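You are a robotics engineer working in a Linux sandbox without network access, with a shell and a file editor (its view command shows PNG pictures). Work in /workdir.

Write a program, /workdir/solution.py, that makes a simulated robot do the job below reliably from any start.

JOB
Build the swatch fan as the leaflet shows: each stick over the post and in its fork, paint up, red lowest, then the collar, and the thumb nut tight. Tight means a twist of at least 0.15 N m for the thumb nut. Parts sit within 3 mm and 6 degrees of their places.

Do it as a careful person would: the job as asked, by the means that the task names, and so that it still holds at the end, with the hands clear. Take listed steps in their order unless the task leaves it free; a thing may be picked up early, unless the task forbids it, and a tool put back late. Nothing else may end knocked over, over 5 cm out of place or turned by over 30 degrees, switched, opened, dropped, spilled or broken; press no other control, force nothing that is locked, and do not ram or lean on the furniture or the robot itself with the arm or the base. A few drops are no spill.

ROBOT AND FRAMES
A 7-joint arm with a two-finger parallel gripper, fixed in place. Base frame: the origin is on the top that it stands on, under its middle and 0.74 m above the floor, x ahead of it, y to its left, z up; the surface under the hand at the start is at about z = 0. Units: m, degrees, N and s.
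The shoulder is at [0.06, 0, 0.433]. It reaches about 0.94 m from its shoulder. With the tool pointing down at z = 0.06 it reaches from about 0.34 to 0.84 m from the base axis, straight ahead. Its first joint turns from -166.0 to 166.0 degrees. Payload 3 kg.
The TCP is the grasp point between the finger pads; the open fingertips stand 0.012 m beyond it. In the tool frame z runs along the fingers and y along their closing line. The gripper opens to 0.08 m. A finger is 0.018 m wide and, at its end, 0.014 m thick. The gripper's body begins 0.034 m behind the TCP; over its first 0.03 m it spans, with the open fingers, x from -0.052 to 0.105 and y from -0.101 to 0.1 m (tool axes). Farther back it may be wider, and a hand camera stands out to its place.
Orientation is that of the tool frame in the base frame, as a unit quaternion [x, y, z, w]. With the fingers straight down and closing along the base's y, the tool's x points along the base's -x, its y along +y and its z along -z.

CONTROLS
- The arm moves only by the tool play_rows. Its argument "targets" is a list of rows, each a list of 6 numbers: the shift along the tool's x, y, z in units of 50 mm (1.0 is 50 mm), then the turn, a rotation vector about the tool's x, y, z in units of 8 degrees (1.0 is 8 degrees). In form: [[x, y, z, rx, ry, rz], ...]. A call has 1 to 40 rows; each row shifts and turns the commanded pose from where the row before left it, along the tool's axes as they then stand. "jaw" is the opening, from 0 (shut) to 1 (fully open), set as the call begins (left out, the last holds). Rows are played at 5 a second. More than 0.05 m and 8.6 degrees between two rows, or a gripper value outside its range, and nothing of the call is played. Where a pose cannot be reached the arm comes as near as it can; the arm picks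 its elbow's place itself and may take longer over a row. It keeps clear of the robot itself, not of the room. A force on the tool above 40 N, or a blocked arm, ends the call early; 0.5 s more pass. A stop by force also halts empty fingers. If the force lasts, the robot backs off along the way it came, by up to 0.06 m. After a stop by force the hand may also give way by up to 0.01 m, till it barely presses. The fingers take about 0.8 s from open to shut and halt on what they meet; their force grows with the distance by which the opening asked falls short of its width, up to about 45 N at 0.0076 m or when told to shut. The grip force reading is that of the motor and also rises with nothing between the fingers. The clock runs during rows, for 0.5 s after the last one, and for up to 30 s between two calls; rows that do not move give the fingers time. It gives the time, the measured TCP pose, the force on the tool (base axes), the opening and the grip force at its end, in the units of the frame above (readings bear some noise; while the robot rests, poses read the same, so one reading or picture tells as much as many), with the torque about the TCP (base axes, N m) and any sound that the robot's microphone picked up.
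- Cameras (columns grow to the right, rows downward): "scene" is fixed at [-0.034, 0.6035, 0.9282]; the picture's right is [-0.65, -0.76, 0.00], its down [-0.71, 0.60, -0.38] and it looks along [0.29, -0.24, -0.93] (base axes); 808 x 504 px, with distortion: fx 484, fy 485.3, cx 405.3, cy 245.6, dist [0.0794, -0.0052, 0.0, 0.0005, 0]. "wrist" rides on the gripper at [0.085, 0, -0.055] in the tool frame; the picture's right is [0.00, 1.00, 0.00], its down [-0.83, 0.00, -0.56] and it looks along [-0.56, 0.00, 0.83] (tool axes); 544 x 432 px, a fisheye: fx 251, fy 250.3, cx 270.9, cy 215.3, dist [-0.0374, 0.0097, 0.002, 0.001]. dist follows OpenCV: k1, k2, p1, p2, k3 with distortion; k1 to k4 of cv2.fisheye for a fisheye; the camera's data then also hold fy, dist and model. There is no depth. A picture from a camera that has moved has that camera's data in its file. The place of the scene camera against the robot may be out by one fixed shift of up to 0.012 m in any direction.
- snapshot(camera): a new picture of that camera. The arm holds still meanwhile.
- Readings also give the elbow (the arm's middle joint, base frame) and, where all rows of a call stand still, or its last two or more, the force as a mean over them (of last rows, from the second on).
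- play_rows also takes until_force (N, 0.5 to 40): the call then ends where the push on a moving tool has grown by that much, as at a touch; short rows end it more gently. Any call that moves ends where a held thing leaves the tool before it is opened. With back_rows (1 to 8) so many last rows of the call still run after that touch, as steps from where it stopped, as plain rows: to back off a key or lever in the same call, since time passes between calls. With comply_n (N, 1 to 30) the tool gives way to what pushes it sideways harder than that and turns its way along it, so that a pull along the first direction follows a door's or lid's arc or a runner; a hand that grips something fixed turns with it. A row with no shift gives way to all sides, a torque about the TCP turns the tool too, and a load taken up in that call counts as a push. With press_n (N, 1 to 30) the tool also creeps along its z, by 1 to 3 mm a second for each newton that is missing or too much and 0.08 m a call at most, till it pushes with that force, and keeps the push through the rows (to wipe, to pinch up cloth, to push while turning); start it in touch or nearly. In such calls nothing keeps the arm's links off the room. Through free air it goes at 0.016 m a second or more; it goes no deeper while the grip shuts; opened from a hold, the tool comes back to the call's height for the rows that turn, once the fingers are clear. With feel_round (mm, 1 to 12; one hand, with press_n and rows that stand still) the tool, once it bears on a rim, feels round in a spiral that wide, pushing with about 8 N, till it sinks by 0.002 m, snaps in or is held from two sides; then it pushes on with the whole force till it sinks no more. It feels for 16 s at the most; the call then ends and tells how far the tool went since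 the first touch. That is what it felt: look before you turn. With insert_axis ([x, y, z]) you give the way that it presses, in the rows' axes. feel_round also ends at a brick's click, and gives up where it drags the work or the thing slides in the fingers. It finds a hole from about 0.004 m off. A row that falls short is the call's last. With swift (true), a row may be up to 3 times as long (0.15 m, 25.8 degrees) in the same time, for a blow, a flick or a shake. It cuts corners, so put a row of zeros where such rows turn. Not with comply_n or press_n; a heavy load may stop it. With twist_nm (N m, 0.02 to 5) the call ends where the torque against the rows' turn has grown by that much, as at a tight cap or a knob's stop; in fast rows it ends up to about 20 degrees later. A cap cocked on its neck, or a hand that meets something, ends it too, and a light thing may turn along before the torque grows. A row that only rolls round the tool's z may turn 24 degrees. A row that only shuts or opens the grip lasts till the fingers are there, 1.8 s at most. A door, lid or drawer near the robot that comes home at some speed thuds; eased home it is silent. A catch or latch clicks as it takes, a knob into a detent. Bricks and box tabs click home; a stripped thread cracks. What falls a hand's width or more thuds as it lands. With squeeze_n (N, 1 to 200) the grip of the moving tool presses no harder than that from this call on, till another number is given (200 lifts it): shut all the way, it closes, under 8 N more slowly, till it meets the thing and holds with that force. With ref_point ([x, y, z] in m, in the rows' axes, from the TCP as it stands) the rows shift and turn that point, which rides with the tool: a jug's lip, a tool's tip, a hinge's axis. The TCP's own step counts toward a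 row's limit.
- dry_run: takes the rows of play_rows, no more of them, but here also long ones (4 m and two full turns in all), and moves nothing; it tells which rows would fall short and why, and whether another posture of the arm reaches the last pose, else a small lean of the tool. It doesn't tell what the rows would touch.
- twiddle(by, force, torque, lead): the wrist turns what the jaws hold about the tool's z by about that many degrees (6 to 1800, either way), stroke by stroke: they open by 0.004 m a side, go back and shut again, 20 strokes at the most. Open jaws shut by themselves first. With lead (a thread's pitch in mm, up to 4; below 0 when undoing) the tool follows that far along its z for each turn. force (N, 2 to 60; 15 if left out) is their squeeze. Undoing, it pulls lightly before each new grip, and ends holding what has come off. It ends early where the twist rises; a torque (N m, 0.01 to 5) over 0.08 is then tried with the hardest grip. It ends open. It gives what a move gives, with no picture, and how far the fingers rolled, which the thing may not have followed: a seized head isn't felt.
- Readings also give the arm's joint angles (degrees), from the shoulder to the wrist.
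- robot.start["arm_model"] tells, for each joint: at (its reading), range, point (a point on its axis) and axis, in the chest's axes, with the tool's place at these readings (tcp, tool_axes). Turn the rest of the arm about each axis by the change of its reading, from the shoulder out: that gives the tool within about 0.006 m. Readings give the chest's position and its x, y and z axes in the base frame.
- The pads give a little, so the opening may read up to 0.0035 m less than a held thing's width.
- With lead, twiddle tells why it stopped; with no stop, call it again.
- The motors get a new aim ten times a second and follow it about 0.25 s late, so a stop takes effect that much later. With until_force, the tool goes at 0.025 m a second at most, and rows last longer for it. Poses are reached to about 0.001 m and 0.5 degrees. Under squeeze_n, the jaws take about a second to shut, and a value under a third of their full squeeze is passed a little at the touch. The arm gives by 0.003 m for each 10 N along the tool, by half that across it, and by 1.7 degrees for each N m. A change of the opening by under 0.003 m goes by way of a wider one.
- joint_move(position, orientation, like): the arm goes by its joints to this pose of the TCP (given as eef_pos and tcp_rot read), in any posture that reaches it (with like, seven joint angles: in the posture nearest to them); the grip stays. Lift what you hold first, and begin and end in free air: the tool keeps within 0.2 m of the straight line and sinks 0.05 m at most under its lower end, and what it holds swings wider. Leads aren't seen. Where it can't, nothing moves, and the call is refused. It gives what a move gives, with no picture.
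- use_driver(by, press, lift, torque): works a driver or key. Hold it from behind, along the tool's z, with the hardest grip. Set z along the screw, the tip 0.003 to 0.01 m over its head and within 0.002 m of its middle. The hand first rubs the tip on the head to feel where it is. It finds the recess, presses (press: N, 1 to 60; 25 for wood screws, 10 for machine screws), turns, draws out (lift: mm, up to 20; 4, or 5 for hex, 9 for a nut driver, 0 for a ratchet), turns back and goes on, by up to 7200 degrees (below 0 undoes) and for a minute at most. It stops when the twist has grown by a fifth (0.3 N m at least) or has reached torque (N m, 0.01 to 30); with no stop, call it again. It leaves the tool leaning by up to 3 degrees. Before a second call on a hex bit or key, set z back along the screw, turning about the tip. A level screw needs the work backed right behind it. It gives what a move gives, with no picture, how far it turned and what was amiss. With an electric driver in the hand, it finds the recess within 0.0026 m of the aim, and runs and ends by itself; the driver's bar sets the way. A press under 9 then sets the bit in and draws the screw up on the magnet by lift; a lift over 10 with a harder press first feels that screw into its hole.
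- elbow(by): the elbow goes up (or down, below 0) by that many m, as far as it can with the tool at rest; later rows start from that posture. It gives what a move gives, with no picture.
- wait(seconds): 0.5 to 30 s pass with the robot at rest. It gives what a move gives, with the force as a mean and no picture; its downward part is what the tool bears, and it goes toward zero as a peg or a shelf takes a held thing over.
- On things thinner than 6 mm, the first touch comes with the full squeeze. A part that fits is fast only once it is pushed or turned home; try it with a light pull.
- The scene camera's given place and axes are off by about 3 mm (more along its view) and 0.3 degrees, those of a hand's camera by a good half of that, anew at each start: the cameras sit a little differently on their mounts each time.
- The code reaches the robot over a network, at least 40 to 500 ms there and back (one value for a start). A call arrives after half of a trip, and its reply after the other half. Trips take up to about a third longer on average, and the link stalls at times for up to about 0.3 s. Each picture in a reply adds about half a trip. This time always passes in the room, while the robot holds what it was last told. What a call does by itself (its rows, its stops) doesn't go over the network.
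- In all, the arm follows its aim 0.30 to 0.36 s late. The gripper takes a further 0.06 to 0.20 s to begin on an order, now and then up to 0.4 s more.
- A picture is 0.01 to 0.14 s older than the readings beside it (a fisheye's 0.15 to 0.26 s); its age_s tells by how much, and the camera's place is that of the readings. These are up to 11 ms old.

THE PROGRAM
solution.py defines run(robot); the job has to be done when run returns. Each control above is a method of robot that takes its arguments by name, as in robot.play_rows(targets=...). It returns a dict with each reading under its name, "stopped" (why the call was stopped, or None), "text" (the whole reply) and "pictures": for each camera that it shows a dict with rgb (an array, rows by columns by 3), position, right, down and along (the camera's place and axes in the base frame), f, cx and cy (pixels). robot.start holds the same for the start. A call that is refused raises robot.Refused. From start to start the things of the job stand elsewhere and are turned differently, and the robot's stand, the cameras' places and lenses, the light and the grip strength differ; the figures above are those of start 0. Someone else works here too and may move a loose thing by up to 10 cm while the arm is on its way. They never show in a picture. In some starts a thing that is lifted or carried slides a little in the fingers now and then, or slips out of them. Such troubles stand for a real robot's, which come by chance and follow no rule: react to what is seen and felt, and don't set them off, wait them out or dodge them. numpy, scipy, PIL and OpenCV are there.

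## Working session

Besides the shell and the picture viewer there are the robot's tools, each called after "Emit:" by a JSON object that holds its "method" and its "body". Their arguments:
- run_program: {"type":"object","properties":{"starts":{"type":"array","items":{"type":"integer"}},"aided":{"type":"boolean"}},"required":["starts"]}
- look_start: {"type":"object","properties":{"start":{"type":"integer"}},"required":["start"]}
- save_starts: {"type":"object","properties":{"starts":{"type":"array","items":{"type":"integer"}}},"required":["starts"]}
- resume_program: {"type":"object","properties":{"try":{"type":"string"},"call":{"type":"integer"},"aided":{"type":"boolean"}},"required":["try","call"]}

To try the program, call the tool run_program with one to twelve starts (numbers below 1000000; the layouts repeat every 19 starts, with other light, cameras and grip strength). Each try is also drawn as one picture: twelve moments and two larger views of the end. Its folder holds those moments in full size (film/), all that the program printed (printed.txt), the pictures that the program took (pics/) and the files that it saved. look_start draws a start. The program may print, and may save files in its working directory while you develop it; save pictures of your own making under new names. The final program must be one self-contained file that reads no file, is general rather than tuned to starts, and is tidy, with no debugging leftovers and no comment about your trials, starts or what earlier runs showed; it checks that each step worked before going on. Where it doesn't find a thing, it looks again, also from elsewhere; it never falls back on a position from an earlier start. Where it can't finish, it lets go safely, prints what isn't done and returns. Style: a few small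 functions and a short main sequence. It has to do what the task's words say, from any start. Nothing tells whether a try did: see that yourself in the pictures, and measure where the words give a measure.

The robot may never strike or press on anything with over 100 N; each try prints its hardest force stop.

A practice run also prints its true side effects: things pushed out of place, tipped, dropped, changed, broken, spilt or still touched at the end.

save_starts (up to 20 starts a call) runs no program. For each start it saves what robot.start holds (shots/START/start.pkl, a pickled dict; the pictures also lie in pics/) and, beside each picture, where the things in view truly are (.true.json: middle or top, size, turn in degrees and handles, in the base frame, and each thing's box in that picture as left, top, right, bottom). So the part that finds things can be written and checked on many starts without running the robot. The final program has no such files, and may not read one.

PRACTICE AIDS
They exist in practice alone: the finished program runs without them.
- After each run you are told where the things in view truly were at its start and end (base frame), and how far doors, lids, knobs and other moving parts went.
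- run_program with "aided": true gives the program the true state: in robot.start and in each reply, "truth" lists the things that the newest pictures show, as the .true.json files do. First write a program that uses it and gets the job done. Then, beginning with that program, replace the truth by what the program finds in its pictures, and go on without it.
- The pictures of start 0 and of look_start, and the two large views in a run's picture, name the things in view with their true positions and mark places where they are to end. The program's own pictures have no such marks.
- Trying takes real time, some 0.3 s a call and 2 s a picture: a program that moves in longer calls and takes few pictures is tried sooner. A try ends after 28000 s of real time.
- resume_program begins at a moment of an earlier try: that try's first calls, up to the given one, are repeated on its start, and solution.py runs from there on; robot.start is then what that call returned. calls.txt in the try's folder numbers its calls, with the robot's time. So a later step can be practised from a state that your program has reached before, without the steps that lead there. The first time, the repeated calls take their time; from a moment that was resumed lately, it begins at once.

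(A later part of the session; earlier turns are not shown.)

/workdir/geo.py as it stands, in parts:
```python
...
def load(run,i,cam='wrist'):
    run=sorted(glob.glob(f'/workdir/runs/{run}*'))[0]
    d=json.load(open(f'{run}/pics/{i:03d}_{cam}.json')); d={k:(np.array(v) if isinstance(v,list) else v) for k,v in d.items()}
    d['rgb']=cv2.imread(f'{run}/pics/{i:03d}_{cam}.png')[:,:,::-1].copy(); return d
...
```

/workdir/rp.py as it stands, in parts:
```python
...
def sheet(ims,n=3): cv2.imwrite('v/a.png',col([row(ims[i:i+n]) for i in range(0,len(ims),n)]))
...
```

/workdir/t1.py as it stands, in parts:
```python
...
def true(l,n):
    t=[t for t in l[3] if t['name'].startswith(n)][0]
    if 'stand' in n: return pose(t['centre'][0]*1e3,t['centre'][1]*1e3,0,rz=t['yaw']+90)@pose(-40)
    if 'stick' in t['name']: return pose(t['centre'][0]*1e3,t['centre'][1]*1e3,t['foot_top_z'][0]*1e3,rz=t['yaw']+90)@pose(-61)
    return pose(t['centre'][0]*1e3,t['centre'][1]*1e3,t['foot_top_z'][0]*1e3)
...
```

Emit:
{"method": "run_program", "body": {"starts": [1001,1002,1003,1004,1005,1006,1007,1008,1009,1010,1011,1012]}}

```text
start 1001: the program ran to its end; ended at 700 s after 308 calls; force stops 0; side effects: none; picture: runs/018_start1001/film.png
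truly, at the start (base frame, m): red swatch stick middle [0.402, -0.059, 0.021], turned -135.0 degrees; orange swatch stick middle [0.719, 0.258, 0.021], turned -135.0 degrees; yellow swatch stick middle [0.467, 0.006, 0.021], turned -135.0 degrees; green swatch stick middle [0.784, 0.323, 0.021], turned -135.0 degrees; teal swatch stick middle [0.37, -0.091, 0.021], turned -135.0 degrees; blue swatch stick middle [0.687, 0.225, 0.021], turned -135.0 degrees; purple swatch stick middle [0.752, 0.29, 0.021], turned -135.0 degrees; pink swatch stick middle [0.435, -0.026, 0.021], turned -135.0 degrees; gold collar middle [0.358, -0.017, 0.01], turned 82.0 degrees; thumb nut middle [0.425, 0.159, 0.015], turned 76.0 degrees; pink towel middle [0.271, -0.241, 0.027], its own corners [[0.3, -0.139, 0.003], [0.295, -0.27, 0.003], [0.152, -0.246, 0.006], [0.39, -0.201, 0.003]], 21% lying open; leaflet middle [0.754, -0.084, 0.133], turned -133.0 degrees; swatch stand middle [0.601, 0.092, 0.037], turned -135.0 degrees; black work board middle [0.569, 0.124, 0.009], turned -135.0 degrees
truly, at the end (base frame, m): red swatch stick middle [0.626, 0.146, 0.039], turned -64.0 degrees; orange swatch stick middle [0.632, 0.126, 0.041], turned -84.0 degrees; yellow swatch stick middle [0.63, 0.105, 0.044], turned -105.0 degrees; green swatch stick middle [0.621, 0.086, 0.046], turned -125.0 degrees; teal swatch stick middle [0.606, 0.071, 0.048], turned -145.0 degrees; blue swatch stick middle [0.587, 0.062, 0.051], turned -165.0 degrees; purple swatch stick middle [0.566, 0.06, 0.053], turned 176.0 degrees; pink swatch stick middle [0.545, 0.065, 0.056], turned 156.0 degrees; thumb nut middle [0.571, 0.12, 0.072], turned 85.0 degrees; swatch stand middle [0.599, 0.092, 0.037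], turned -134.0 degrees; black work board middle [0.569, 0.124, 0.009], turned -135.0 degrees; leaflet middle [0.754, -0.084, 0.133], turned -133.0 degrees
The fan is built and the thumb nut is tight.

start 1002: the program ran to its end; ended at 576 s after 319 calls; force stops 0; side effects: none; picture: runs/018_start1002/film.png
truly, at the start (base frame, m): red swatch stick middle [0.326, 0.143, 0.021], turned -90.0 degrees; orange swatch stick middle [0.326, 0.591, 0.021], turned -90.0 degrees; yellow swatch stick middle [0.326, 0.235, 0.021], turned -90.0 degrees; green swatch stick middle [0.326, 0.683, 0.021], turned -90.0 degrees; teal swatch stick middle [0.326, 0.097, 0.021], turned -90.0 degrees; blue swatch stick middle [0.326, 0.545, 0.021], turned -90.0 degrees; purple swatch stick middle [0.326, 0.637, 0.021], turned -90.0 degrees; pink swatch stick middle [0.326, 0.189, 0.021], turned -90.0 degrees; gold collar middle [0.424, 0.628, 0.01], turned 64.0 degrees; thumb nut middle [0.186, 0.45, 0.015], turned 94.0 degrees; swatch stand middle [0.36, 0.39, 0.037], turned -90.0 degrees; black work board middle [0.315, 0.39, 0.009], turned -90.0 degrees; leaflet middle [0.592, 0.424, 0.133], turned -91.0 degrees
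truly, at the end (base frame, m): red swatch stick middle [0.34, 0.447, 0.039], turned -20.0 degrees; orange swatch stick middle [0.358, 0.436, 0.041], turned -39.0 degrees; yellow swatch stick middle [0.372, 0.42, 0.044], turned -60.0 degrees; green swatch stick middle [0.379, 0.4, 0.046], turned -80.0 degrees; teal swatch stick middle [0.38, 0.379, 0.048], turned -100.0 degrees; blue swatch stick middle [0.372, 0.359, 0.051], turned -120.0 degrees; purple swatch stick middle [0.359, 0.343, 0.053], turned -140.0 degrees; pink swatch stick middle [0.34, 0.332, 0.056], turned -160.0 degrees; gold collar middle [0.32, 0.389, 0.06], turned 67.0 degrees; thumb nut middle [0.319, 0.389, 0.072], turned 65.0 degrees; swatch stand middle [0.359, 0.39, 0.037], turned -90.0 degrees; black work board middle [0.315, 0.39, 0.009], turned -90.0 degrees; leaflet middle [0.592, 0.424, 0.133], turned -91.0 degrees
thumb nut: it is no longer where it was; trying again
thumb nut: it slipped out of the fingers; trying again
The fan is built and the thumb nut is tight.

start 1003: the program ran to its end; ended at 597 s after 283 calls; force stops 0; side effects: none; picture: runs/018_start1003/film.png
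truly, at the start (base frame, m): red swatch stick middle [0.402, -0.059, 0.021], turned -135.0 degrees; orange swatch stick middle [0.719, 0.258, 0.021], turned -135.0 degrees; yellow swatch stick middle [0.467, 0.006, 0.021], turned -135.0 degrees; green swatch stick middle [0.784, 0.323, 0.021], turned -135.0 degrees; teal swatch stick middle [0.37, -0.091, 0.021], turned -135.0 degrees; blue swatch stick middle [0.687, 0.225, 0.021], turned -135.0 degrees; purple swatch stick middle [0.752, 0.29, 0.021], turned -135.0 degrees; pink swatch stick middle [0.435, -0.026, 0.021], turned -135.0 degrees; gold collar middle [0.479, 0.196, 0.01], turned 41.0 degrees; thumb nut middle [0.515, 0.274, 0.015], turned 119.0 degrees; swatch stand middle [0.601, 0.092, 0.037], turned -135.0 degrees; leaflet middle [0.763, -0.071, 0.133], turned -135.0 degrees; black work board middle [0.569, 0.124, 0.009], turned -135.0 degrees; pink towel middle [0.271, -0.241, 0.027], its own corners [[0.3, -0.139, 0.003], [0.295, -0.27, 0.003], [0.152, -0.246, 0.006], [0.39, -0.201, 0.003]], 21% lying open
truly, at the end (base frame, m): red swatch stick middle [0.627, 0.146, 0.039], turned -64.0 degrees; orange swatch stick middle [0.633, 0.125, 0.041], turned -85.0 degrees; yellow swatch stick middle [0.631, 0.104, 0.044], turned -104.0 degrees; green swatch stick middle [0.622, 0.084, 0.046], turned -124.0 degrees; teal swatch stick middle [0.607, 0.069, 0.048], turned -145.0 degrees; blue swatch stick middle [0.588, 0.061, 0.051], turned -165.0 degrees; purple swatch stick middle [0.567, 0.058, 0.053], turned 175.0 degrees; pink swatch stick middle [0.546, 0.064, 0.056], turned 155.0 degrees; thumb nut middle [0.571, 0.119, 0.072], turned 134.0 degrees; swatch stand middle [0.6, 0.091,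 0.037], turned -134.0 degrees; black work board middle [0.569, 0.123, 0.009], turned -135.0 degrees; leaflet middle [0.763, -0.071, 0.133], turned -135.0 degrees
The fan is built and the thumb nut is tight.

start 1004: the program ran to its end; ended at 575 s after 313 calls; force stops 0; side effects: none; picture: runs/018_start1004/film.png
truly, at the start (base frame, m): red swatch stick middle [0.402, -0.059, 0.021], turned -135.0 degrees; orange swatch stick middle [0.719, 0.258, 0.021], turned -135.0 degrees; yellow swatch stick middle [0.467, 0.006, 0.021], turned -135.0 degrees; green swatch stick middle [0.784, 0.323, 0.021], turned -135.0 degrees; teal swatch stick middle [0.37, -0.091, 0.021], turned -135.0 degrees; blue swatch stick middle [0.687, 0.226, 0.021], turned -135.0 degrees; purple swatch stick middle [0.752, 0.291, 0.021], turned -135.0 degrees; pink swatch stick middle [0.435, -0.026, 0.021], turned -135.0 degrees; gold collar middle [0.384, 0.043, 0.01], turned 23.0 degrees; thumb nut middle [0.402, 0.168, 0.015], turned 73.0 degrees; black work board middle [0.569, 0.124, 0.009], turned -135.0 degrees; swatch stand middle [0.601, 0.092, 0.037], turned -135.0 degrees
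truly, at the end (base frame, m): red swatch stick middle [0.628, 0.146, 0.039], turned -65.0 degrees; orange swatch stick middle [0.633, 0.126, 0.041], turned -85.0 degrees; yellow swatch stick middle [0.631, 0.104, 0.044], turned -105.0 degrees; green swatch stick middle [0.622, 0.085, 0.046], turned -125.0 degrees; teal swatch stick middle [0.608, 0.071, 0.048], turned -145.0 degrees; blue swatch stick middle [0.589, 0.061, 0.051], turned -165.0 degrees; purple swatch stick middle [0.567, 0.06, 0.053], turned 175.0 degrees; pink swatch stick middle [0.546, 0.065, 0.056], turned 155.0 degrees; gold collar middle [0.572, 0.12, 0.06], turned 22.0 degrees; thumb nut middle [0.572, 0.12, 0.072], turned 81.0 degrees; swatch stand middle [0.601, 0.092, 0.037], turned -135.0 degrees; black work board middle [0.569, 0.124, 0.009], turned -135.0 degrees; leaflet middle [0.77, -0.068, 0.133], turned -134.0 degrees
The fan is built and the thumb nut is tight.

start 1005: the program ran to its end; ended at 564 s after 283 calls; force stops 0; side effects: none; picture: runs/018_start1005/film.png
truly, at the start (base frame, m): red swatch stick middle [0.367, -0.023, 0.021], turned -135.0 degrees; orange swatch stick middle [0.684, 0.293, 0.021], turned -135.0 degrees; yellow swatch stick middle [0.432, 0.042, 0.021], turned -135.0 degrees; green swatch stick middle [0.749, 0.358, 0.021], turned -135.0 degrees; teal swatch stick middle [0.334, -0.056, 0.021], turned -135.0 degrees; blue swatch stick middle [0.651, 0.261, 0.021], turned -135.0 degrees; purple swatch stick middle [0.716, 0.326, 0.021], turned -135.0 degrees; pink swatch stick middle [0.4, 0.009, 0.021], turned -135.0 degrees; gold collar middle [0.48, -0.055, 0.01], turned 170.0 degrees; thumb nut middle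 [0.53, 0.31, 0.015], turned 139.0 degrees; pink towel middle [0.236, -0.206, 0.027], its own corners [[0.264, -0.104, 0.003], [0.26, -0.234, 0.003], [0.117, -0.211, 0.006], [0.355, -0.166, 0.003]], 21% lying open; leaflet middle [0.746, -0.021, 0.133], turned -136.0 degrees
truly, at the end (base frame, m): red swatch stick middle [0.592, 0.182, 0.039], turned -65.0 degrees; orange swatch stick middle [0.597, 0.161, 0.041], turned -85.0 degrees; yellow swatch stick middle [0.595, 0.14, 0.044], turned -105.0 degrees; green swatch stick middle [0.586, 0.121, 0.046], turned -126.0 degrees; teal swatch stick middle [0.571, 0.106, 0.048], turned -145.0 degrees; blue swatch stick middle [0.552, 0.097, 0.051], turned -165.0 degrees; purple swatch stick middle [0.531, 0.095, 0.053], turned 175.0 degrees; pink swatch stick middle [0.51, 0.101, 0.056], turned 154.0 degrees; gold collar middle [0.536, 0.156, 0.06], turned 167.0 degrees; thumb nut middle [0.536, 0.156, 0.072], turned 65.0 degrees; swatch stand middle [0.564, 0.128, 0.037], turned -135.0 degrees; black work board middle [0.534, 0.159, 0.009], turned -135.0 degrees; leaflet middle [0.746, -0.021, 0.133], turned -136.0 degrees
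The fan is built and the thumb nut is tight.

start 1006: the program ran to its end; ended at 652 s after 284 calls; force stops 0; side effects: none; picture: runs/018_start1006/film.png
truly, at the start (base frame, m): red swatch stick middle [0.326, 0.193, 0.021], turned -90.0 degrees; orange swatch stick middle [0.326, 0.641, 0.021], turned -90.0 degrees; yellow swatch stick middle [0.326, 0.285, 0.021], turned -90.0 degrees; green swatch stick middle [0.326, 0.733, 0.021], turned -90.0 degrees; teal swatch stick middle [0.326, 0.147, 0.021], turned -90.0 degrees; blue swatch stick middle [0.326, 0.595, 0.021], turned -90.0 degrees; purple swatch stick middle [0.326, 0.687, 0.021], turned -90.0 degrees; pink swatch stick middle [0.326, 0.239, 0.021], turned -90.0 degrees; gold collar middle [0.235, 0.295, 0.01], turned -20.0 degrees; thumb nut middle [0.167, 0.337, 0.015], turned 126.0 degrees; black work board middle [0.315, 0.44, 0.009], turned -90.0 degrees; swatch stand middle [0.36, 0.44, 0.037], turned -90.0 degrees; leaflet middle [0.592, 0.457, 0.133], turned -92.0 degrees
truly, at the end (base frame, m): red swatch stick middle [0.339, 0.498, 0.039], turned -20.0 degrees; orange swatch stick middle [0.357, 0.487, 0.041], turned -40.0 degrees; yellow swatch stick middle [0.371, 0.471, 0.044], turned -60.0 degrees; green swatch stick middle [0.378, 0.451, 0.046], turned -80.0 degrees; teal swatch stick middle [0.378, 0.43, 0.048], turned -100.0 degrees; blue swatch stick middle [0.371, 0.41, 0.051], turned -120.0 degrees; purple swatch stick middle [0.357, 0.393, 0.053], turned -140.0 degrees; pink swatch stick middle [0.339, 0.383, 0.056], turned -160.0 degrees; gold collar middle [0.318, 0.441, 0.06], turned -21.0 degrees; thumb nut middle [0.318, 0.44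, 0.072], turned 121.0 degrees; swatch stand middle [0.358, 0.44, 0.037], turned -90.0 degrees; black work board middle [0.315, 0.44, 0.009], turned -90.0 degrees; leaflet middle [0.592, 0.457, 0.133], turned -92.0 degrees
The fan is built and the thumb nut is tight.

start 1007: the program ran to its end; ended at 567 s after 333 calls; force stops 0; side effects: none; picture: runs/018_start1007/film.png
truly, at the start (base frame, m): red swatch stick middle [0.276, 0.193, 0.021], turned -90.0 degrees; orange swatch stick middle [0.276, 0.641, 0.021], turned -90.0 degrees; yellow swatch stick middle [0.276, 0.285, 0.021], turned -90.0 degrees; green swatch stick middle [0.276, 0.733, 0.021], turned -90.0 degrees; teal swatch stick middle [0.276, 0.147, 0.021], turned -90.0 degrees; blue swatch stick middle [0.276, 0.595, 0.021], turned -90.0 degrees; purple swatch stick middle [0.276, 0.687, 0.021], turned -90.0 degrees; pink swatch stick middle [0.276, 0.239, 0.021], turned -90.0 degrees; gold collar middle [0.142, 0.637, 0.01], turned -76.0 degrees; thumb nut middle [0.104, 0.369, 0.013], turned -5.0 degrees; swatch stand middle [0.31, 0.44, 0.037], turned -90.0 degrees; black work board middle [0.265, 0.44, 0.009], turned -90.0 degrees; leaflet middle [0.539, 0.405, 0.133], turned -89.0 degrees
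truly, at the end (base frame, m): red swatch stick middle [0.291, 0.5, 0.039], turned -20.0 degrees; orange swatch stick middle [0.31, 0.488, 0.041], turned -41.0 degrees; yellow swatch stick middle [0.323, 0.472, 0.044], turned -61.0 degrees; green swatch stick middle [0.33, 0.452, 0.046], turned -81.0 degrees; teal swatch stick middle [0.329, 0.43, 0.048], turned -101.0 degrees; blue swatch stick middle [0.322, 0.411, 0.051], turned -121.0 degrees; purple swatch stick middle [0.307, 0.395, 0.053], turned -141.0 degrees; pink swatch stick middle [0.289, 0.385, 0.056], turned -161.0 degrees; thumb nut middle [0.269, 0.442, 0.072], turned -3.0 degrees; swatch stand middle [0.309, 0.442, 0.037], turned -91.0 degrees; black work board middle [0.265, 0.44, 0.009], turned -90.0 degrees; leaflet middle [0.539, 0.405, 0.133], turned -89.0 degrees
The fan is built and the thumb nut is tight.

start 1008: the program ran to its end; ended at 682 s after 305 calls; force stops 0; side effects: none; picture: runs/018_start1008/film.png
truly, at the start (base frame, m): red swatch stick middle [0.326, 0.243, 0.021], turned -90.0 degrees; orange swatch stick middle [0.326, 0.691, 0.021], turned -90.0 degrees; yellow swatch stick middle [0.326, 0.335, 0.021], turned -90.0 degrees; green swatch stick middle [0.326, 0.783, 0.021], turned -90.0 degrees; teal swatch stick middle [0.326, 0.197, 0.021], turned -90.0 degrees; blue swatch stick middle [0.326, 0.645, 0.021], turned -90.0 degrees; purple swatch stick middle [0.326, 0.737, 0.021], turned -90.0 degrees; pink swatch stick middle [0.326, 0.289, 0.021], turned -90.0 degrees; gold collar middle [0.318, 0.272, 0.01], turned -160.0 degrees; thumb nut middle [0.206, 0.532, 0.015], turned -97.0 degrees; black work board middle [0.315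, 0.49, 0.009], turned -90.0 degrees; swatch stand middle [0.36, 0.49, 0.037], turned -90.0 degrees
truly, at the end (base frame, m): red swatch stick middle [0.336, 0.542, 0.039], turned -19.0 degrees; orange swatch stick middle [0.355, 0.533, 0.041], turned -39.0 degrees; yellow swatch stick middle [0.369, 0.516, 0.044], turned -59.0 degrees; green swatch stick middle [0.377, 0.497, 0.046], turned -79.0 degrees; teal swatch stick middle [0.377, 0.476, 0.048], turned -99.0 degrees; blue swatch stick middle [0.37, 0.456, 0.051], turned -118.0 degrees; purple swatch stick middle [0.357, 0.439, 0.053], turned -139.0 degrees; pink swatch stick middle [0.339, 0.428, 0.056], turned -159.0 degrees; thumb nut middle [0.317, 0.485, 0.072], turned -80.0 degrees; swatch stand middle [0.357, 0.486, 0.037], turned -89.0 degrees; black work board middle [0.315, 0.49, 0.009], turned -90.0 degrees; leaflet middle [0.595, 0.475, 0.133], turned -89.0 degrees
The fan is built and the thumb nut is tight.

start 1009: the program ran to its end; ended at 509 s after 307 calls; force stops 0; side effects: none; picture: runs/018_start1009/film.png
truly, at the start (base frame, m): red swatch stick middle [0.243, -0.276, 0.021], turned 180.0 degrees; orange swatch stick middle [0.691, -0.276, 0.021], turned 180.0 degrees; yellow swatch stick middle [0.335, -0.276, 0.021], turned 180.0 degrees; green swatch stick middle [0.783, -0.276, 0.021], turned 180.0 degrees; teal swatch stick middle [0.197, -0.276, 0.021], turned 180.0 degrees; blue swatch stick middle [0.645, -0.276, 0.021], turned 180.0 degrees; purple swatch stick middle [0.737, -0.276, 0.021], turned 180.0 degrees; pink swatch stick middle [0.289, -0.276, 0.021], turned 180.0 degrees; gold collar middle [0.25, -0.191, 0.01], turned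 -33.0 degrees; thumb nut middle [0.372, -0.106, 0.014], turned 144.0 degrees; pink towel middle [0.021, -0.312, 0.027], its own corners [[0.113, -0.26, 0.003], [0.018, -0.349, 0.003], [-0.066, -0.232, 0.006], [0.134, -0.368, 0.003]], 21% lying open; leaflet middle [0.424, -0.539, 0.133], turned 178.0 degrees
truly, at the end (base frame, m): red swatch stick middle [0.547, -0.29, 0.038], turned -110.0 degrees; orange swatch stick middle [0.537, -0.31, 0.041], turned -130.0 degrees; yellow swatch stick middle [0.521, -0.323, 0.043], turned -150.0 degrees; green swatch stick middle [0.501, -0.33, 0.046], turned -171.0 degrees; teal swatch stick middle [0.479, -0.331, 0.048], turned 170.0 degrees; blue swatch stick middle [0.46, -0.322, 0.05], turned 150.0 degrees; purple swatch stick middle [0.444, -0.309, 0.053], turned 130.0 degrees; pink swatch stick middle [0.433, -0.291, 0.055], turned 110.0 degrees; gold collar middle [0.49, -0.27, 0.059], turned -23.0 degrees; thumb nut middle [0.469, -0.277, 0.068], turned -87.0 degrees; black work board middle [0.49, -0.265, 0.009], turned -180.0 degrees; swatch stand middle [0.49, -0.31, 0.037], turned 180.0 degrees; leaflet middle [0.424, -0.539, 0.133], turned 178.0 degrees
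Stopped: the thumb nut was not found. Not done: thumb nut, tightening, final check.

start 1010: the program ran to its end; ended at 592 s after 284 calls; force stops 0; side effects: none; picture: runs/018_start1010/film.png
truly, at the start (base frame, m): red swatch stick middle [0.143, -0.276, 0.021], turned 180.0 degrees; orange swatch stick middle [0.591, -0.276, 0.021], turned 180.0 degrees; yellow swatch stick middle [0.235, -0.276, 0.021], turned 180.0 degrees; green swatch stick middle [0.683, -0.276, 0.021], turned 180.0 degrees; teal swatch stick middle [0.097, -0.276, 0.021], turned 180.0 degrees; blue swatch stick middle [0.545, -0.276, 0.021], turned 180.0 degrees; purple swatch stick middle [0.637, -0.276, 0.021], turned 180.0 degrees; pink swatch stick middle [0.189, -0.276, 0.021], turned 180.0 degrees; gold collar middle [0.756, -0.227, 0.004], turned -70.0 degrees; thumb nut middle [0.476, -0.168, 0.015], turned 40.0 degrees; black work board middle [0.39, -0.265, 0.009], turned 180.0 degrees
truly, at the end (base frame, m): red swatch stick middle [0.447, -0.29, 0.039], turned -110.0 degrees; orange swatch stick middle [0.436, -0.308, 0.041], turned -130.0 degrees; yellow swatch stick middle [0.42, -0.322, 0.044], turned -151.0 degrees; green swatch stick middle [0.4, -0.329, 0.046], turned -170.0 degrees; teal swatch stick middle [0.378, -0.329, 0.048], turned 170.0 degrees; blue swatch stick middle [0.359, -0.322, 0.051], turned 150.0 degrees; purple swatch stick middle [0.343, -0.308, 0.053], turned 130.0 degrees; pink swatch stick middle [0.332, -0.289, 0.056], turned 110.0 degrees; thumb nut middle [0.389, -0.269, 0.072], turned 49.0 degrees; swatch stand middle [0.389, -0.309, 0.037], turned -180.0 degrees; black work board middle [0.39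, -0.265, 0.009], turned 180.0 degrees; leaflet middle [0.343, -0.542, 0.133], turned -178.0 degrees
The fan is built and the thumb nut is tight.

start 1011: the program ran to its end; ended at 591 s after 332 calls; force stops 0; side effects: none; picture: runs/018_start1011/film.png
truly, at the start (base frame, m): red swatch stick middle [0.326, 0.243, 0.021], turned -90.0 degrees; orange swatch stick middle [0.326, 0.691, 0.021], turned -90.0 degrees; yellow swatch stick middle [0.326, 0.335, 0.021], turned -90.0 degrees; green swatch stick middle [0.326, 0.783, 0.021], turned -90.0 degrees; teal swatch stick middle [0.326, 0.197, 0.021], turned -90.0 degrees; blue swatch stick middle [0.326, 0.645, 0.021], turned -90.0 degrees; purple swatch stick middle [0.326, 0.737, 0.021], turned -90.0 degrees; pink swatch stick middle [0.326, 0.289, 0.021], turned -90.0 degrees; gold collar middle [0.179, 0.316, 0.01], turned 23.0 degrees; thumb nut middle [0.213, 0.387, 0.015], turned -65.0 degrees; leaflet middle [0.59, 0.49, 0.133], turned -90.0 degrees; swatch stand middle [0.36, 0.49, 0.037], turned -90.0 degrees; black work board middle [0.315, 0.49, 0.009], turned -90.0 degrees; pink towel middle [0.362, 0.021, 0.027], its own corners [[0.31, 0.113, 0.003], [0.399, 0.018, 0.003], [0.282, -0.066, 0.006], [0.418, 0.134, 0.003]], 21% lying open
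truly, at the end (base frame, m): red swatch stick middle [0.339, 0.545, 0.039], turned -19.0 degrees; orange swatch stick middle [0.357, 0.535, 0.041], turned -39.0 degrees; yellow swatch stick middle [0.371, 0.519, 0.044], turned -59.0 degrees; green swatch stick middle [0.379, 0.499, 0.046], turned -79.0 degrees; teal swatch stick middle [0.379, 0.478, 0.048], turned -99.0 degrees; blue swatch stick middle [0.372, 0.458, 0.051], turned -119.0 degrees; purple swatch stick middle [0.359, 0.441, 0.053], turned -139.0 degrees; pink swatch stick middle [0.34, 0.431, 0.056], turned -160.0 degrees; gold collar middle [0.319, 0.488, 0.06], turned 21.0 degrees; thumb nut middle [0.319, 0.488, 0.072], turned -57.0 degrees; swatch stand middle [0.359, 0.489, 0.037], turned -89.0 degrees; black work board middle [0.315, 0.49, 0.009], turned -90.0 degrees; leaflet middle [0.59, 0.49, 0.133], turned -90.0 degrees
The fan is built and the thumb nut is tight.

start 1012: the program ran to its end; ended at 619 s after 281 calls; force stops 0; side effects: none; picture: runs/018_start1012/film.png
truly, at the start (base frame, m): red swatch stick middle [0.402, -0.059, 0.021], turned -135.0 degrees; orange swatch stick middle [0.719, 0.258, 0.021], turned -135.0 degrees; yellow swatch stick middle [0.467, 0.006, 0.021], turned -135.0 degrees; green swatch stick middle [0.784, 0.323, 0.021], turned -135.0 degrees; teal swatch stick middle [0.37, -0.091, 0.021], turned -135.0 degrees; blue swatch stick middle [0.687, 0.225, 0.021], turned -135.0 degrees; purple swatch stick middle [0.752, 0.29, 0.021], turned -135.0 degrees; pink swatch stick middle [0.435, -0.026, 0.021], turned -135.0 degrees; gold collar middle [0.398, 0.06, 0.01], turned -92.0 degrees; thumb nut middle [0.301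, -0.008, 0.015], turned -150.0 degrees; swatch stand middle [0.601, 0.092, 0.037], turned -135.0 degrees; black work board middle [0.569, 0.124, 0.009], turned -135.0 degrees; leaflet middle [0.752, -0.083, 0.133], turned -135.0 degrees
truly, at the end (base frame, m): red swatch stick middle [0.628, 0.148, 0.039], turned -66.0 degrees; orange swatch stick middle [0.633, 0.127, 0.041], turned -87.0 degrees; yellow swatch stick middle [0.631, 0.106, 0.044], turned -106.0 degrees; green swatch stick middle [0.622, 0.087, 0.046], turned -127.0 degrees; teal swatch stick middle [0.606, 0.072, 0.048], turned -147.0 degrees; blue swatch stick middle [0.586, 0.063, 0.051], turned -167.0 degrees; purple swatch stick middle [0.565, 0.062, 0.053], turned 173.0 degrees; pink swatch stick middle [0.545, 0.068, 0.056], turned 153.0 degrees; thumb nut middle [0.572, 0.123, 0.072], turned -145.0 degrees; swatch stand middle [0.6, 0.094, 0.037], turned -136.0 degrees; black work board middle [0.569, 0.124, 0.009], turned -135.0 degrees; leaflet middle [0.752, -0.083, 0.133], turned -135.0 degrees
The fan is built and the thumb nut is tight.
```

```bash
cd /workdir; ls runs/018_start1009 runs/018_start1009/pics | tail -40; tail -90 runs/018_start1009/calls.txt | cut -c1-200
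```

```text
244_wrist.json
244_wrist.png
247_wrist.json
247_wrist.png
252_wrist.json
252_wrist.png
258_wrist.json
258_wrist.png
262_wrist.json
262_wrist.png
269_wrist.json
269_wrist.png
272_wrist.json
272_wrist.png
277_wrist.json
277_wrist.png
282_wrist.json
282_wrist.png
288_wrist.json
288_wrist.png
292_wrist.json
292_wrist.png
323_wrist.json
323_wrist.png
326_wrist.json
326_wrist.png
329_wrist.json
329_wrist.png
332_wrist.json
332_wrist.png
335_wrist.json
335_wrist.png
338_wrist.json
338_wrist.png
342_wrist.json
342_wrist.png
345_wrist.json
345_wrist.png
348_wrist.json
348_wrist.png
218 347.2 s play_rows
219 348.9 s play_rows
220 351.6 s play_rows
221 351.7 s snapshot
222 353.7 s play_rows
223 356.4 s play_rows
224 356.5 s snapshot
225 358.5 s play_rows
226 362.0 s play_rows
227 363.8 s play_rows
228 365.4 s play_rows
229 367.1 s play_rows
230 368.5 s play_rows
231 368.7 s snapshot
232 369.1 s dry_run
233 371.3 s play_rows
234 371.4 s snapshot
235 371.9 s dry_run
236 373.5 s play_rows
237 375.6 s play_rows
238 375.8 s snapshot
239 376.2 s dry_run
240 378.1 s play_rows
241 380.1 s play_rows
242 382.1 s play_rows
243 382.3 s snapshot
244 382.8 s dry_run
245 384.4 s play_rows
246 387.4 s play_rows
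247 389.1 s play_rows
248 392.9 s play_rows
249 393.0 s snapshot
250 394.8 s play_rows
251 401.6 s play_rows
252 401.8 s snapshot
253 403.8 s play_rows
254 405.8 s play_rows
255 409.4 s play_rows
256 412.2 s play_rows
257 416.0 s play_rows
258 418.1 s play_rows
259 421.9 s play_rows
260 424.5 s play_rows
261 428.4 s play_rows
262 429.8 s play_rows
263 433.5 s play_rows
264 436.1 s play_rows
265 440.0 s play_rows
266 441.8 s play_rows
267 445.5 s play_rows
268 448.1 s play_rows
269 451.9 s play_rows
270 453.5 s play_rows
271 457.1 s play_rows
272 459.8 s play_rows
273 463.6 s play_rows
274 465.6 s play_rows
275 469.2 s play_rows
276 470.5 s play_rows
277 472.1 s play_rows
278 473.7 s play_rows
279 477.5 s play_rows
280 477.7 s snapshot
281 478.1 s dry_run
282 479.6 s play_rows
283 479.8 s snapshot
284 480.1 s dry_run
285 482.3 s play_rows
286 482.4 s snapshot
287 482.8 s dry_run
288 485.4 s play_rows
289 485.6 s snapshot
290 486.0 s dry_run
291 491.2 s play_rows
292 491.4 s snapshot
293 491.8 s dry_run
294 494.2 s play_rows
295 494.4 s snapshot
296 494.7 s dry_run
297 497.9 s play_rows
298 498.1 s snapshot
299 498.4 s dry_run
300 501.0 s play_rows
301 501.2 s snapshot
302 501.6 s dry_run
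303 504.2 s play_rows
304 504.3 s snapshot
305 506.1 s play_rows
306 507.6 s play_rows
307 509.4 s play_rows
```

View /workdir/runs/018_start1009/film.png

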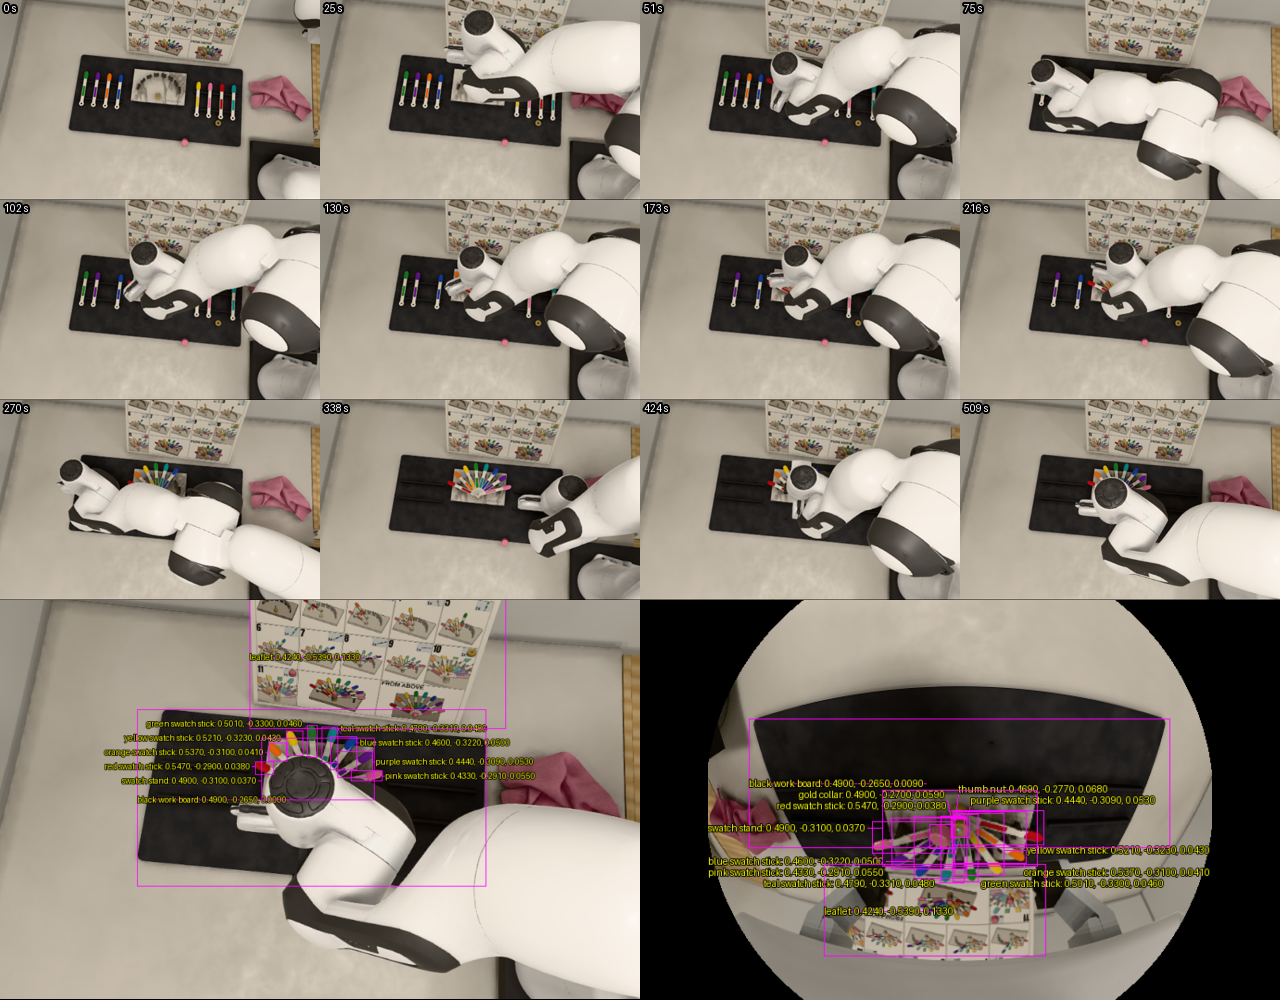

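```bash
cd /workdir && cat > /tmp/a.py <<'E'
import sys; sys.path.insert(0,'/workdir')
from rp import *
ims=[]
for i in (272,277,282,288,292,323,326,329):
    im=cv2.imread(f'runs/018_start1009/pics/{i}_wrist.png')[::-1,::-1][60:300,150:390];im=cv2.resize(im,None,fx=1.7,fy=1.7,interpolation=cv2.INTER_CUBIC);cv2.putText(im,f'{i}',(5,20),0,.6,(0,255,255),2);ims.append(im)
sheet(ims,4)
E
python3 /tmp/a.py; cat mk.py
```

```text
"""mk.py RUN NDONE [script]: solution.py that resumes after NDONE parts are seated"""
from rp import *
r=Run(sys.argv[1]);n=int(sys.argv[2]);L=open(r.dir+'/log.txt').read().split('\n')
k=[i for i,l in enumerate(L) if ("seat_error ('%s"%PARTS[n-1].name if n else '> calibrate') in l][-1]
call=int(sys.argv[4]) if len(sys.argv)>4 else [int(l.split()[0]) for l in L[:k] if ' play ' in l][-1]
b=r.bench;b.survey(r.view([i for i in r.pics if 'find_board' in r.txt[i]][-1]))
for p in PARTS[:n]: b.places[p.name]=b.stand@p.seat
body=open(sys.argv[3]).read() if len(sys.argv)>3 and sys.argv[3]!='-' else '    for part in PARTS[len(bench.done):]: install(bench, part)\n    tighten(bench)\n'
open('solution.py','w').write(open('core.py').read()+open('tail.py').read()+f'''
def _run(robot):
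    robot.start.setdefault('pictures',{{}}).update(robot.snapshot(camera='wrist')['pictures'])
    arm=Arm(robot);bench=Bench(arm);bench.board=np.array({b.board.tolist()});bench.stand=np.array({b.stand.tolist()});arm.mount=np.array({r.arm.mount.tolist()})
    bench.places={{k:np.array(v) for k,v in { {k:v.tolist() for k,v in b.places.items()} }.items()}};bench.done={[p.name for p in PARTS[:n]]}
    _pk.dump((bench.board,bench.stand,arm.mount),open('state.pkl','wb'))
'''+body)
print(r.dir,call)
```

View /workdir/v/a.png

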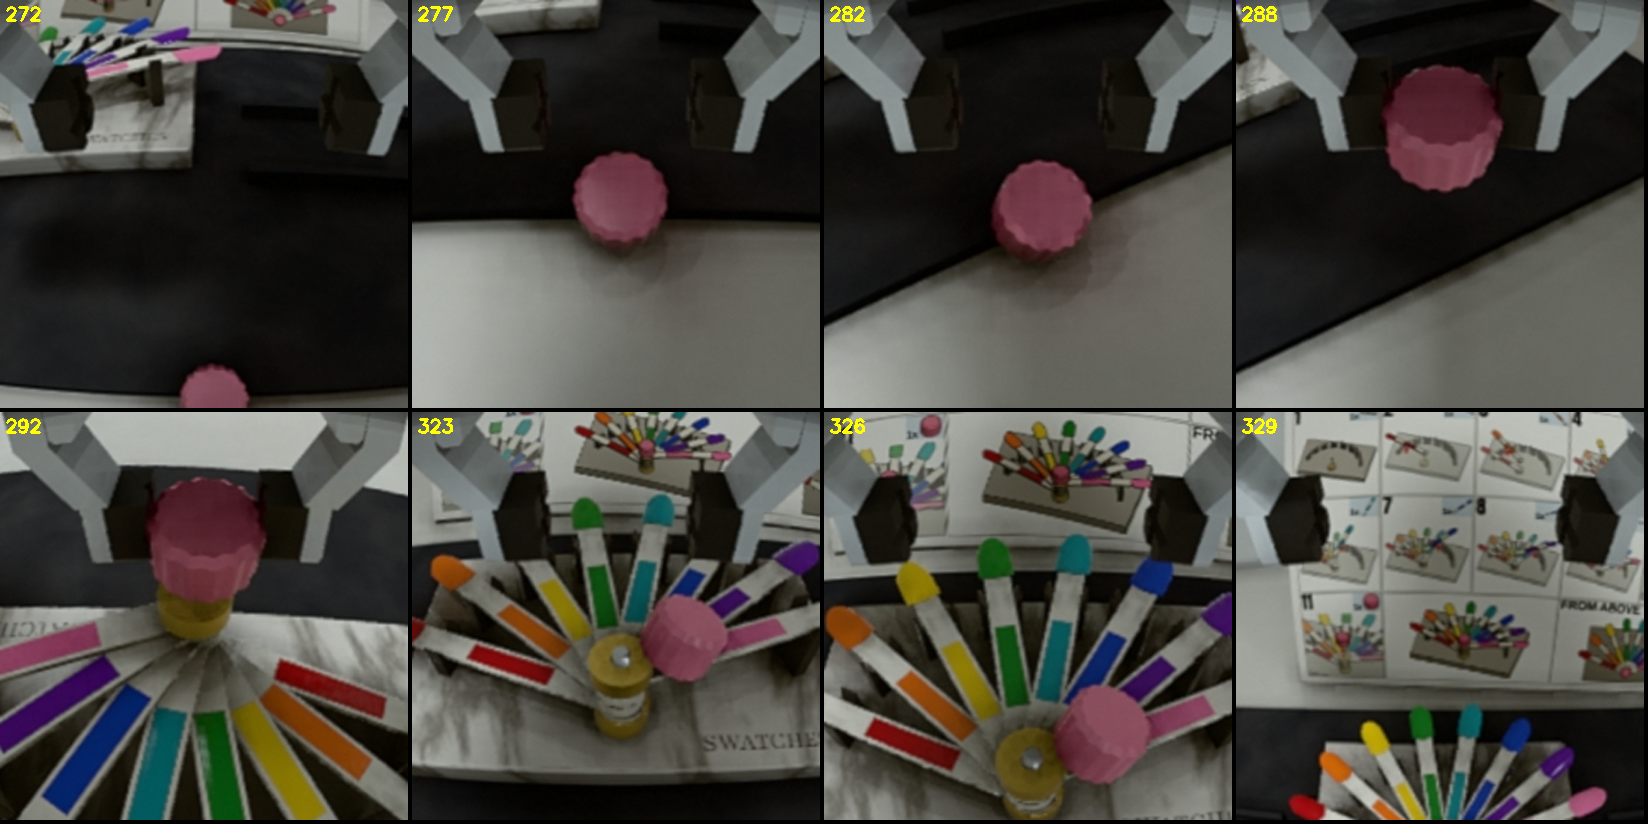

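```bash
cd /workdir && cp core.py /tmp/core_018.py && cat core.py tail.py > solution.py; python3 - <<'E'
import json,glob
for s in range(19):
    for f in glob.glob(f'shots/{s}/pics/*scene.true.json'):
        d=json.load(open(f))
        print(s,[(t['name'],t['centre'],t['tilt']) for t in d['things'] if t['name'] in('thumb nut','gold collar')])
E
```

```text
0 [('gold collar', [0.142, 0.637, 0.01], 0), ('thumb nut', [0.104, 0.369, 0.013], 22)]
1 [('gold collar', [0.318, 0.272, 0.01], 0), ('thumb nut', [0.206, 0.532, 0.015], 0)]
2 [('gold collar', [0.25, -0.191, 0.01], 0), ('thumb nut', [0.372, -0.106, 0.014], 27)]
3 [('gold collar', [0.756, -0.227, 0.004], 0), ('thumb nut', [0.476, -0.168, 0.015], 0)]
4 [('gold collar', [0.179, 0.316, 0.01], 0), ('thumb nut', [0.213, 0.387, 0.015], 0)]
5 [('gold collar', [0.398, 0.06, 0.01], 0), ('thumb nut', [0.301, -0.008, 0.015], 0)]
6 [('gold collar', [0.73, 0.386, 0.01], 0), ('thumb nut', [0.303, -0.011, 0.015], 0)]
7 [('gold collar', [0.404, 0.083, 0.01], 0), ('thumb nut', [0.476, 0.265, 0.012], 16)]
8 [('gold collar', [0.191, 0.594, 0.01], 0), ('thumb nut', [0.208, 0.421, 0.015], 0)]
9 [('gold collar', [0.134, 0.43, 0.004], 0), ('thumb nut', [0.219, 0.261, 0.015], 0)]
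10 [('gold collar', [0.619, 0.242, 0.01], 0), ('thumb nut', [0.435, 0.132, 0.015], 0)]
11 [('gold collar', [0.362, -0.017, 0.01], 0), ('thumb nut', [0.427, 0.168, 0.015], 0)]
12 [('gold collar', [0.619, 0.247, 0.01], 0), ('thumb nut', [0.553, 0.284, 0.015], 0)]
13 [('gold collar', [0.358, -0.017, 0.01], 0), ('thumb nut', [0.425, 0.159, 0.015], 0)]
14 [('gold collar', [0.424, 0.628, 0.01], 0), ('thumb nut', [0.186, 0.45, 0.015], 0)]
15 [('gold collar', [0.479, 0.196, 0.01], 0), ('thumb nut', [0.515, 0.274, 0.015], 0)]
16 [('gold collar', [0.384, 0.043, 0.01], 0), ('thumb nut', [0.402, 0.168, 0.015], 0)]
17 [('gold collar', [0.48, -0.055, 0.01], 0), ('thumb nut', [0.53, 0.31, 0.015], 0)]
18 [('gold collar', [0.235, 0.295, 0.01], 0), ('thumb nut', [0.167, 0.337, 0.015], 0)]
```

Emit:
{"method": "run_program", "body": {"starts": [1009,1008], "aided": true}}

```text
start 1009: the program ran to its end; ended at 741 s after 361 calls; force stops 0; side effects: none; picture: runs/019_start1009/film.png
truly, at the start (base frame, m): red swatch stick middle [0.243, -0.276, 0.021], turned 180.0 degrees; orange swatch stick middle [0.691, -0.276, 0.021], turned 180.0 degrees; yellow swatch stick middle [0.335, -0.276, 0.021], turned 180.0 degrees; green swatch stick middle [0.783, -0.276, 0.021], turned 180.0 degrees; teal swatch stick middle [0.197, -0.276, 0.021], turned 180.0 degrees; blue swatch stick middle [0.645, -0.276, 0.021], turned 180.0 degrees; purple swatch stick middle [0.737, -0.276, 0.021], turned 180.0 degrees; pink swatch stick middle [0.289, -0.276, 0.021], turned 180.0 degrees; gold collar middle [0.25, -0.191, 0.01], turned -33.0 degrees; thumb nut middle [0.372, -0.106, 0.014], turned 144.0 degrees; pink towel middle [0.021, -0.312, 0.027], its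 own corners [[0.113, -0.26, 0.003], [0.018, -0.349, 0.003], [-0.066, -0.232, 0.006], [0.134, -0.368, 0.003]], 21% lying open; leaflet middle [0.424, -0.539, 0.133], turned 178.0 degrees
truly, at the end (base frame, m): red swatch stick middle [0.547, -0.29, 0.039], turned -110.0 degrees; orange swatch stick middle [0.537, -0.309, 0.041], turned -130.0 degrees; yellow swatch stick middle [0.521, -0.321, 0.044], turned -150.0 degrees; green swatch stick middle [0.501, -0.329, 0.046], turned -170.0 degrees; teal swatch stick middle [0.48, -0.33, 0.048], turned 170.0 degrees; blue swatch stick middle [0.46, -0.322, 0.051], turned 150.0 degrees; purple swatch stick middle [0.444, -0.308, 0.053], turned 130.0 degrees; pink swatch stick middle [0.433, -0.29, 0.056], turned 110.0 degrees; thumb nut middle [0.49, -0.269, 0.072], turned 130.0 degrees; swatch stand middle [0.49, -0.309, 0.037], turned -180.0 degrees; black work board middle [0.49, -0.265, 0.009], turned 180.0 degrees; leaflet middle [0.424, -0.539, 0.133], turned 178.0 degrees
The fan is built and the thumb nut is tight.
calls 362 time 740.8

start 1008: the program ran to its end; ended at 669 s after 304 calls; force stops 0; side effects: none; picture: runs/019_start1008/film.png
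truly, at the start (base frame, m): red swatch stick middle [0.326, 0.243, 0.021], turned -90.0 degrees; orange swatch stick middle [0.326, 0.691, 0.021], turned -90.0 degrees; yellow swatch stick middle [0.326, 0.335, 0.021], turned -90.0 degrees; green swatch stick middle [0.326, 0.783, 0.021], turned -90.0 degrees; teal swatch stick middle [0.326, 0.197, 0.021], turned -90.0 degrees; blue swatch stick middle [0.326, 0.645, 0.021], turned -90.0 degrees; purple swatch stick middle [0.326, 0.737, 0.021], turned -90.0 degrees; pink swatch stick middle [0.326, 0.289, 0.021], turned -90.0 degrees; gold collar middle [0.318, 0.272, 0.01], turned -160.0 degrees; thumb nut middle [0.206, 0.532, 0.015], turned -97.0 degrees; black work board middle [0.315, 0.49, 0.009], turned -90.0 degrees; swatch stand middle [0.36, 0.49, 0.037], turned -90.0 degrees
truly, at the end (base frame, m): red swatch stick middle [0.338, 0.545, 0.039], turned -19.0 degrees; orange swatch stick middle [0.357, 0.535, 0.041], turned -39.0 degrees; yellow swatch stick middle [0.371, 0.519, 0.044], turned -59.0 degrees; green swatch stick middle [0.378, 0.499, 0.046], turned -79.0 degrees; teal swatch stick middle [0.378, 0.478, 0.048], turned -99.0 degrees; blue swatch stick middle [0.371, 0.458, 0.051], turned -120.0 degrees; purple swatch stick middle [0.358, 0.442, 0.053], turned -140.0 degrees; pink swatch stick middle [0.339, 0.43, 0.056], turned -160.0 degrees; thumb nut middle [0.318, 0.488, 0.072], turned -88.0 degrees; swatch stand middle [0.358, 0.488, 0.037], turned -89.0 degrees; black work board middle [0.315, 0.49, 0.009], turned -90.0 degrees; leaflet middle [0.595, 0.475, 0.133], turned -89.0 degrees
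The fan is built and the thumb nut is tight.
calls 305 time 668.7
```

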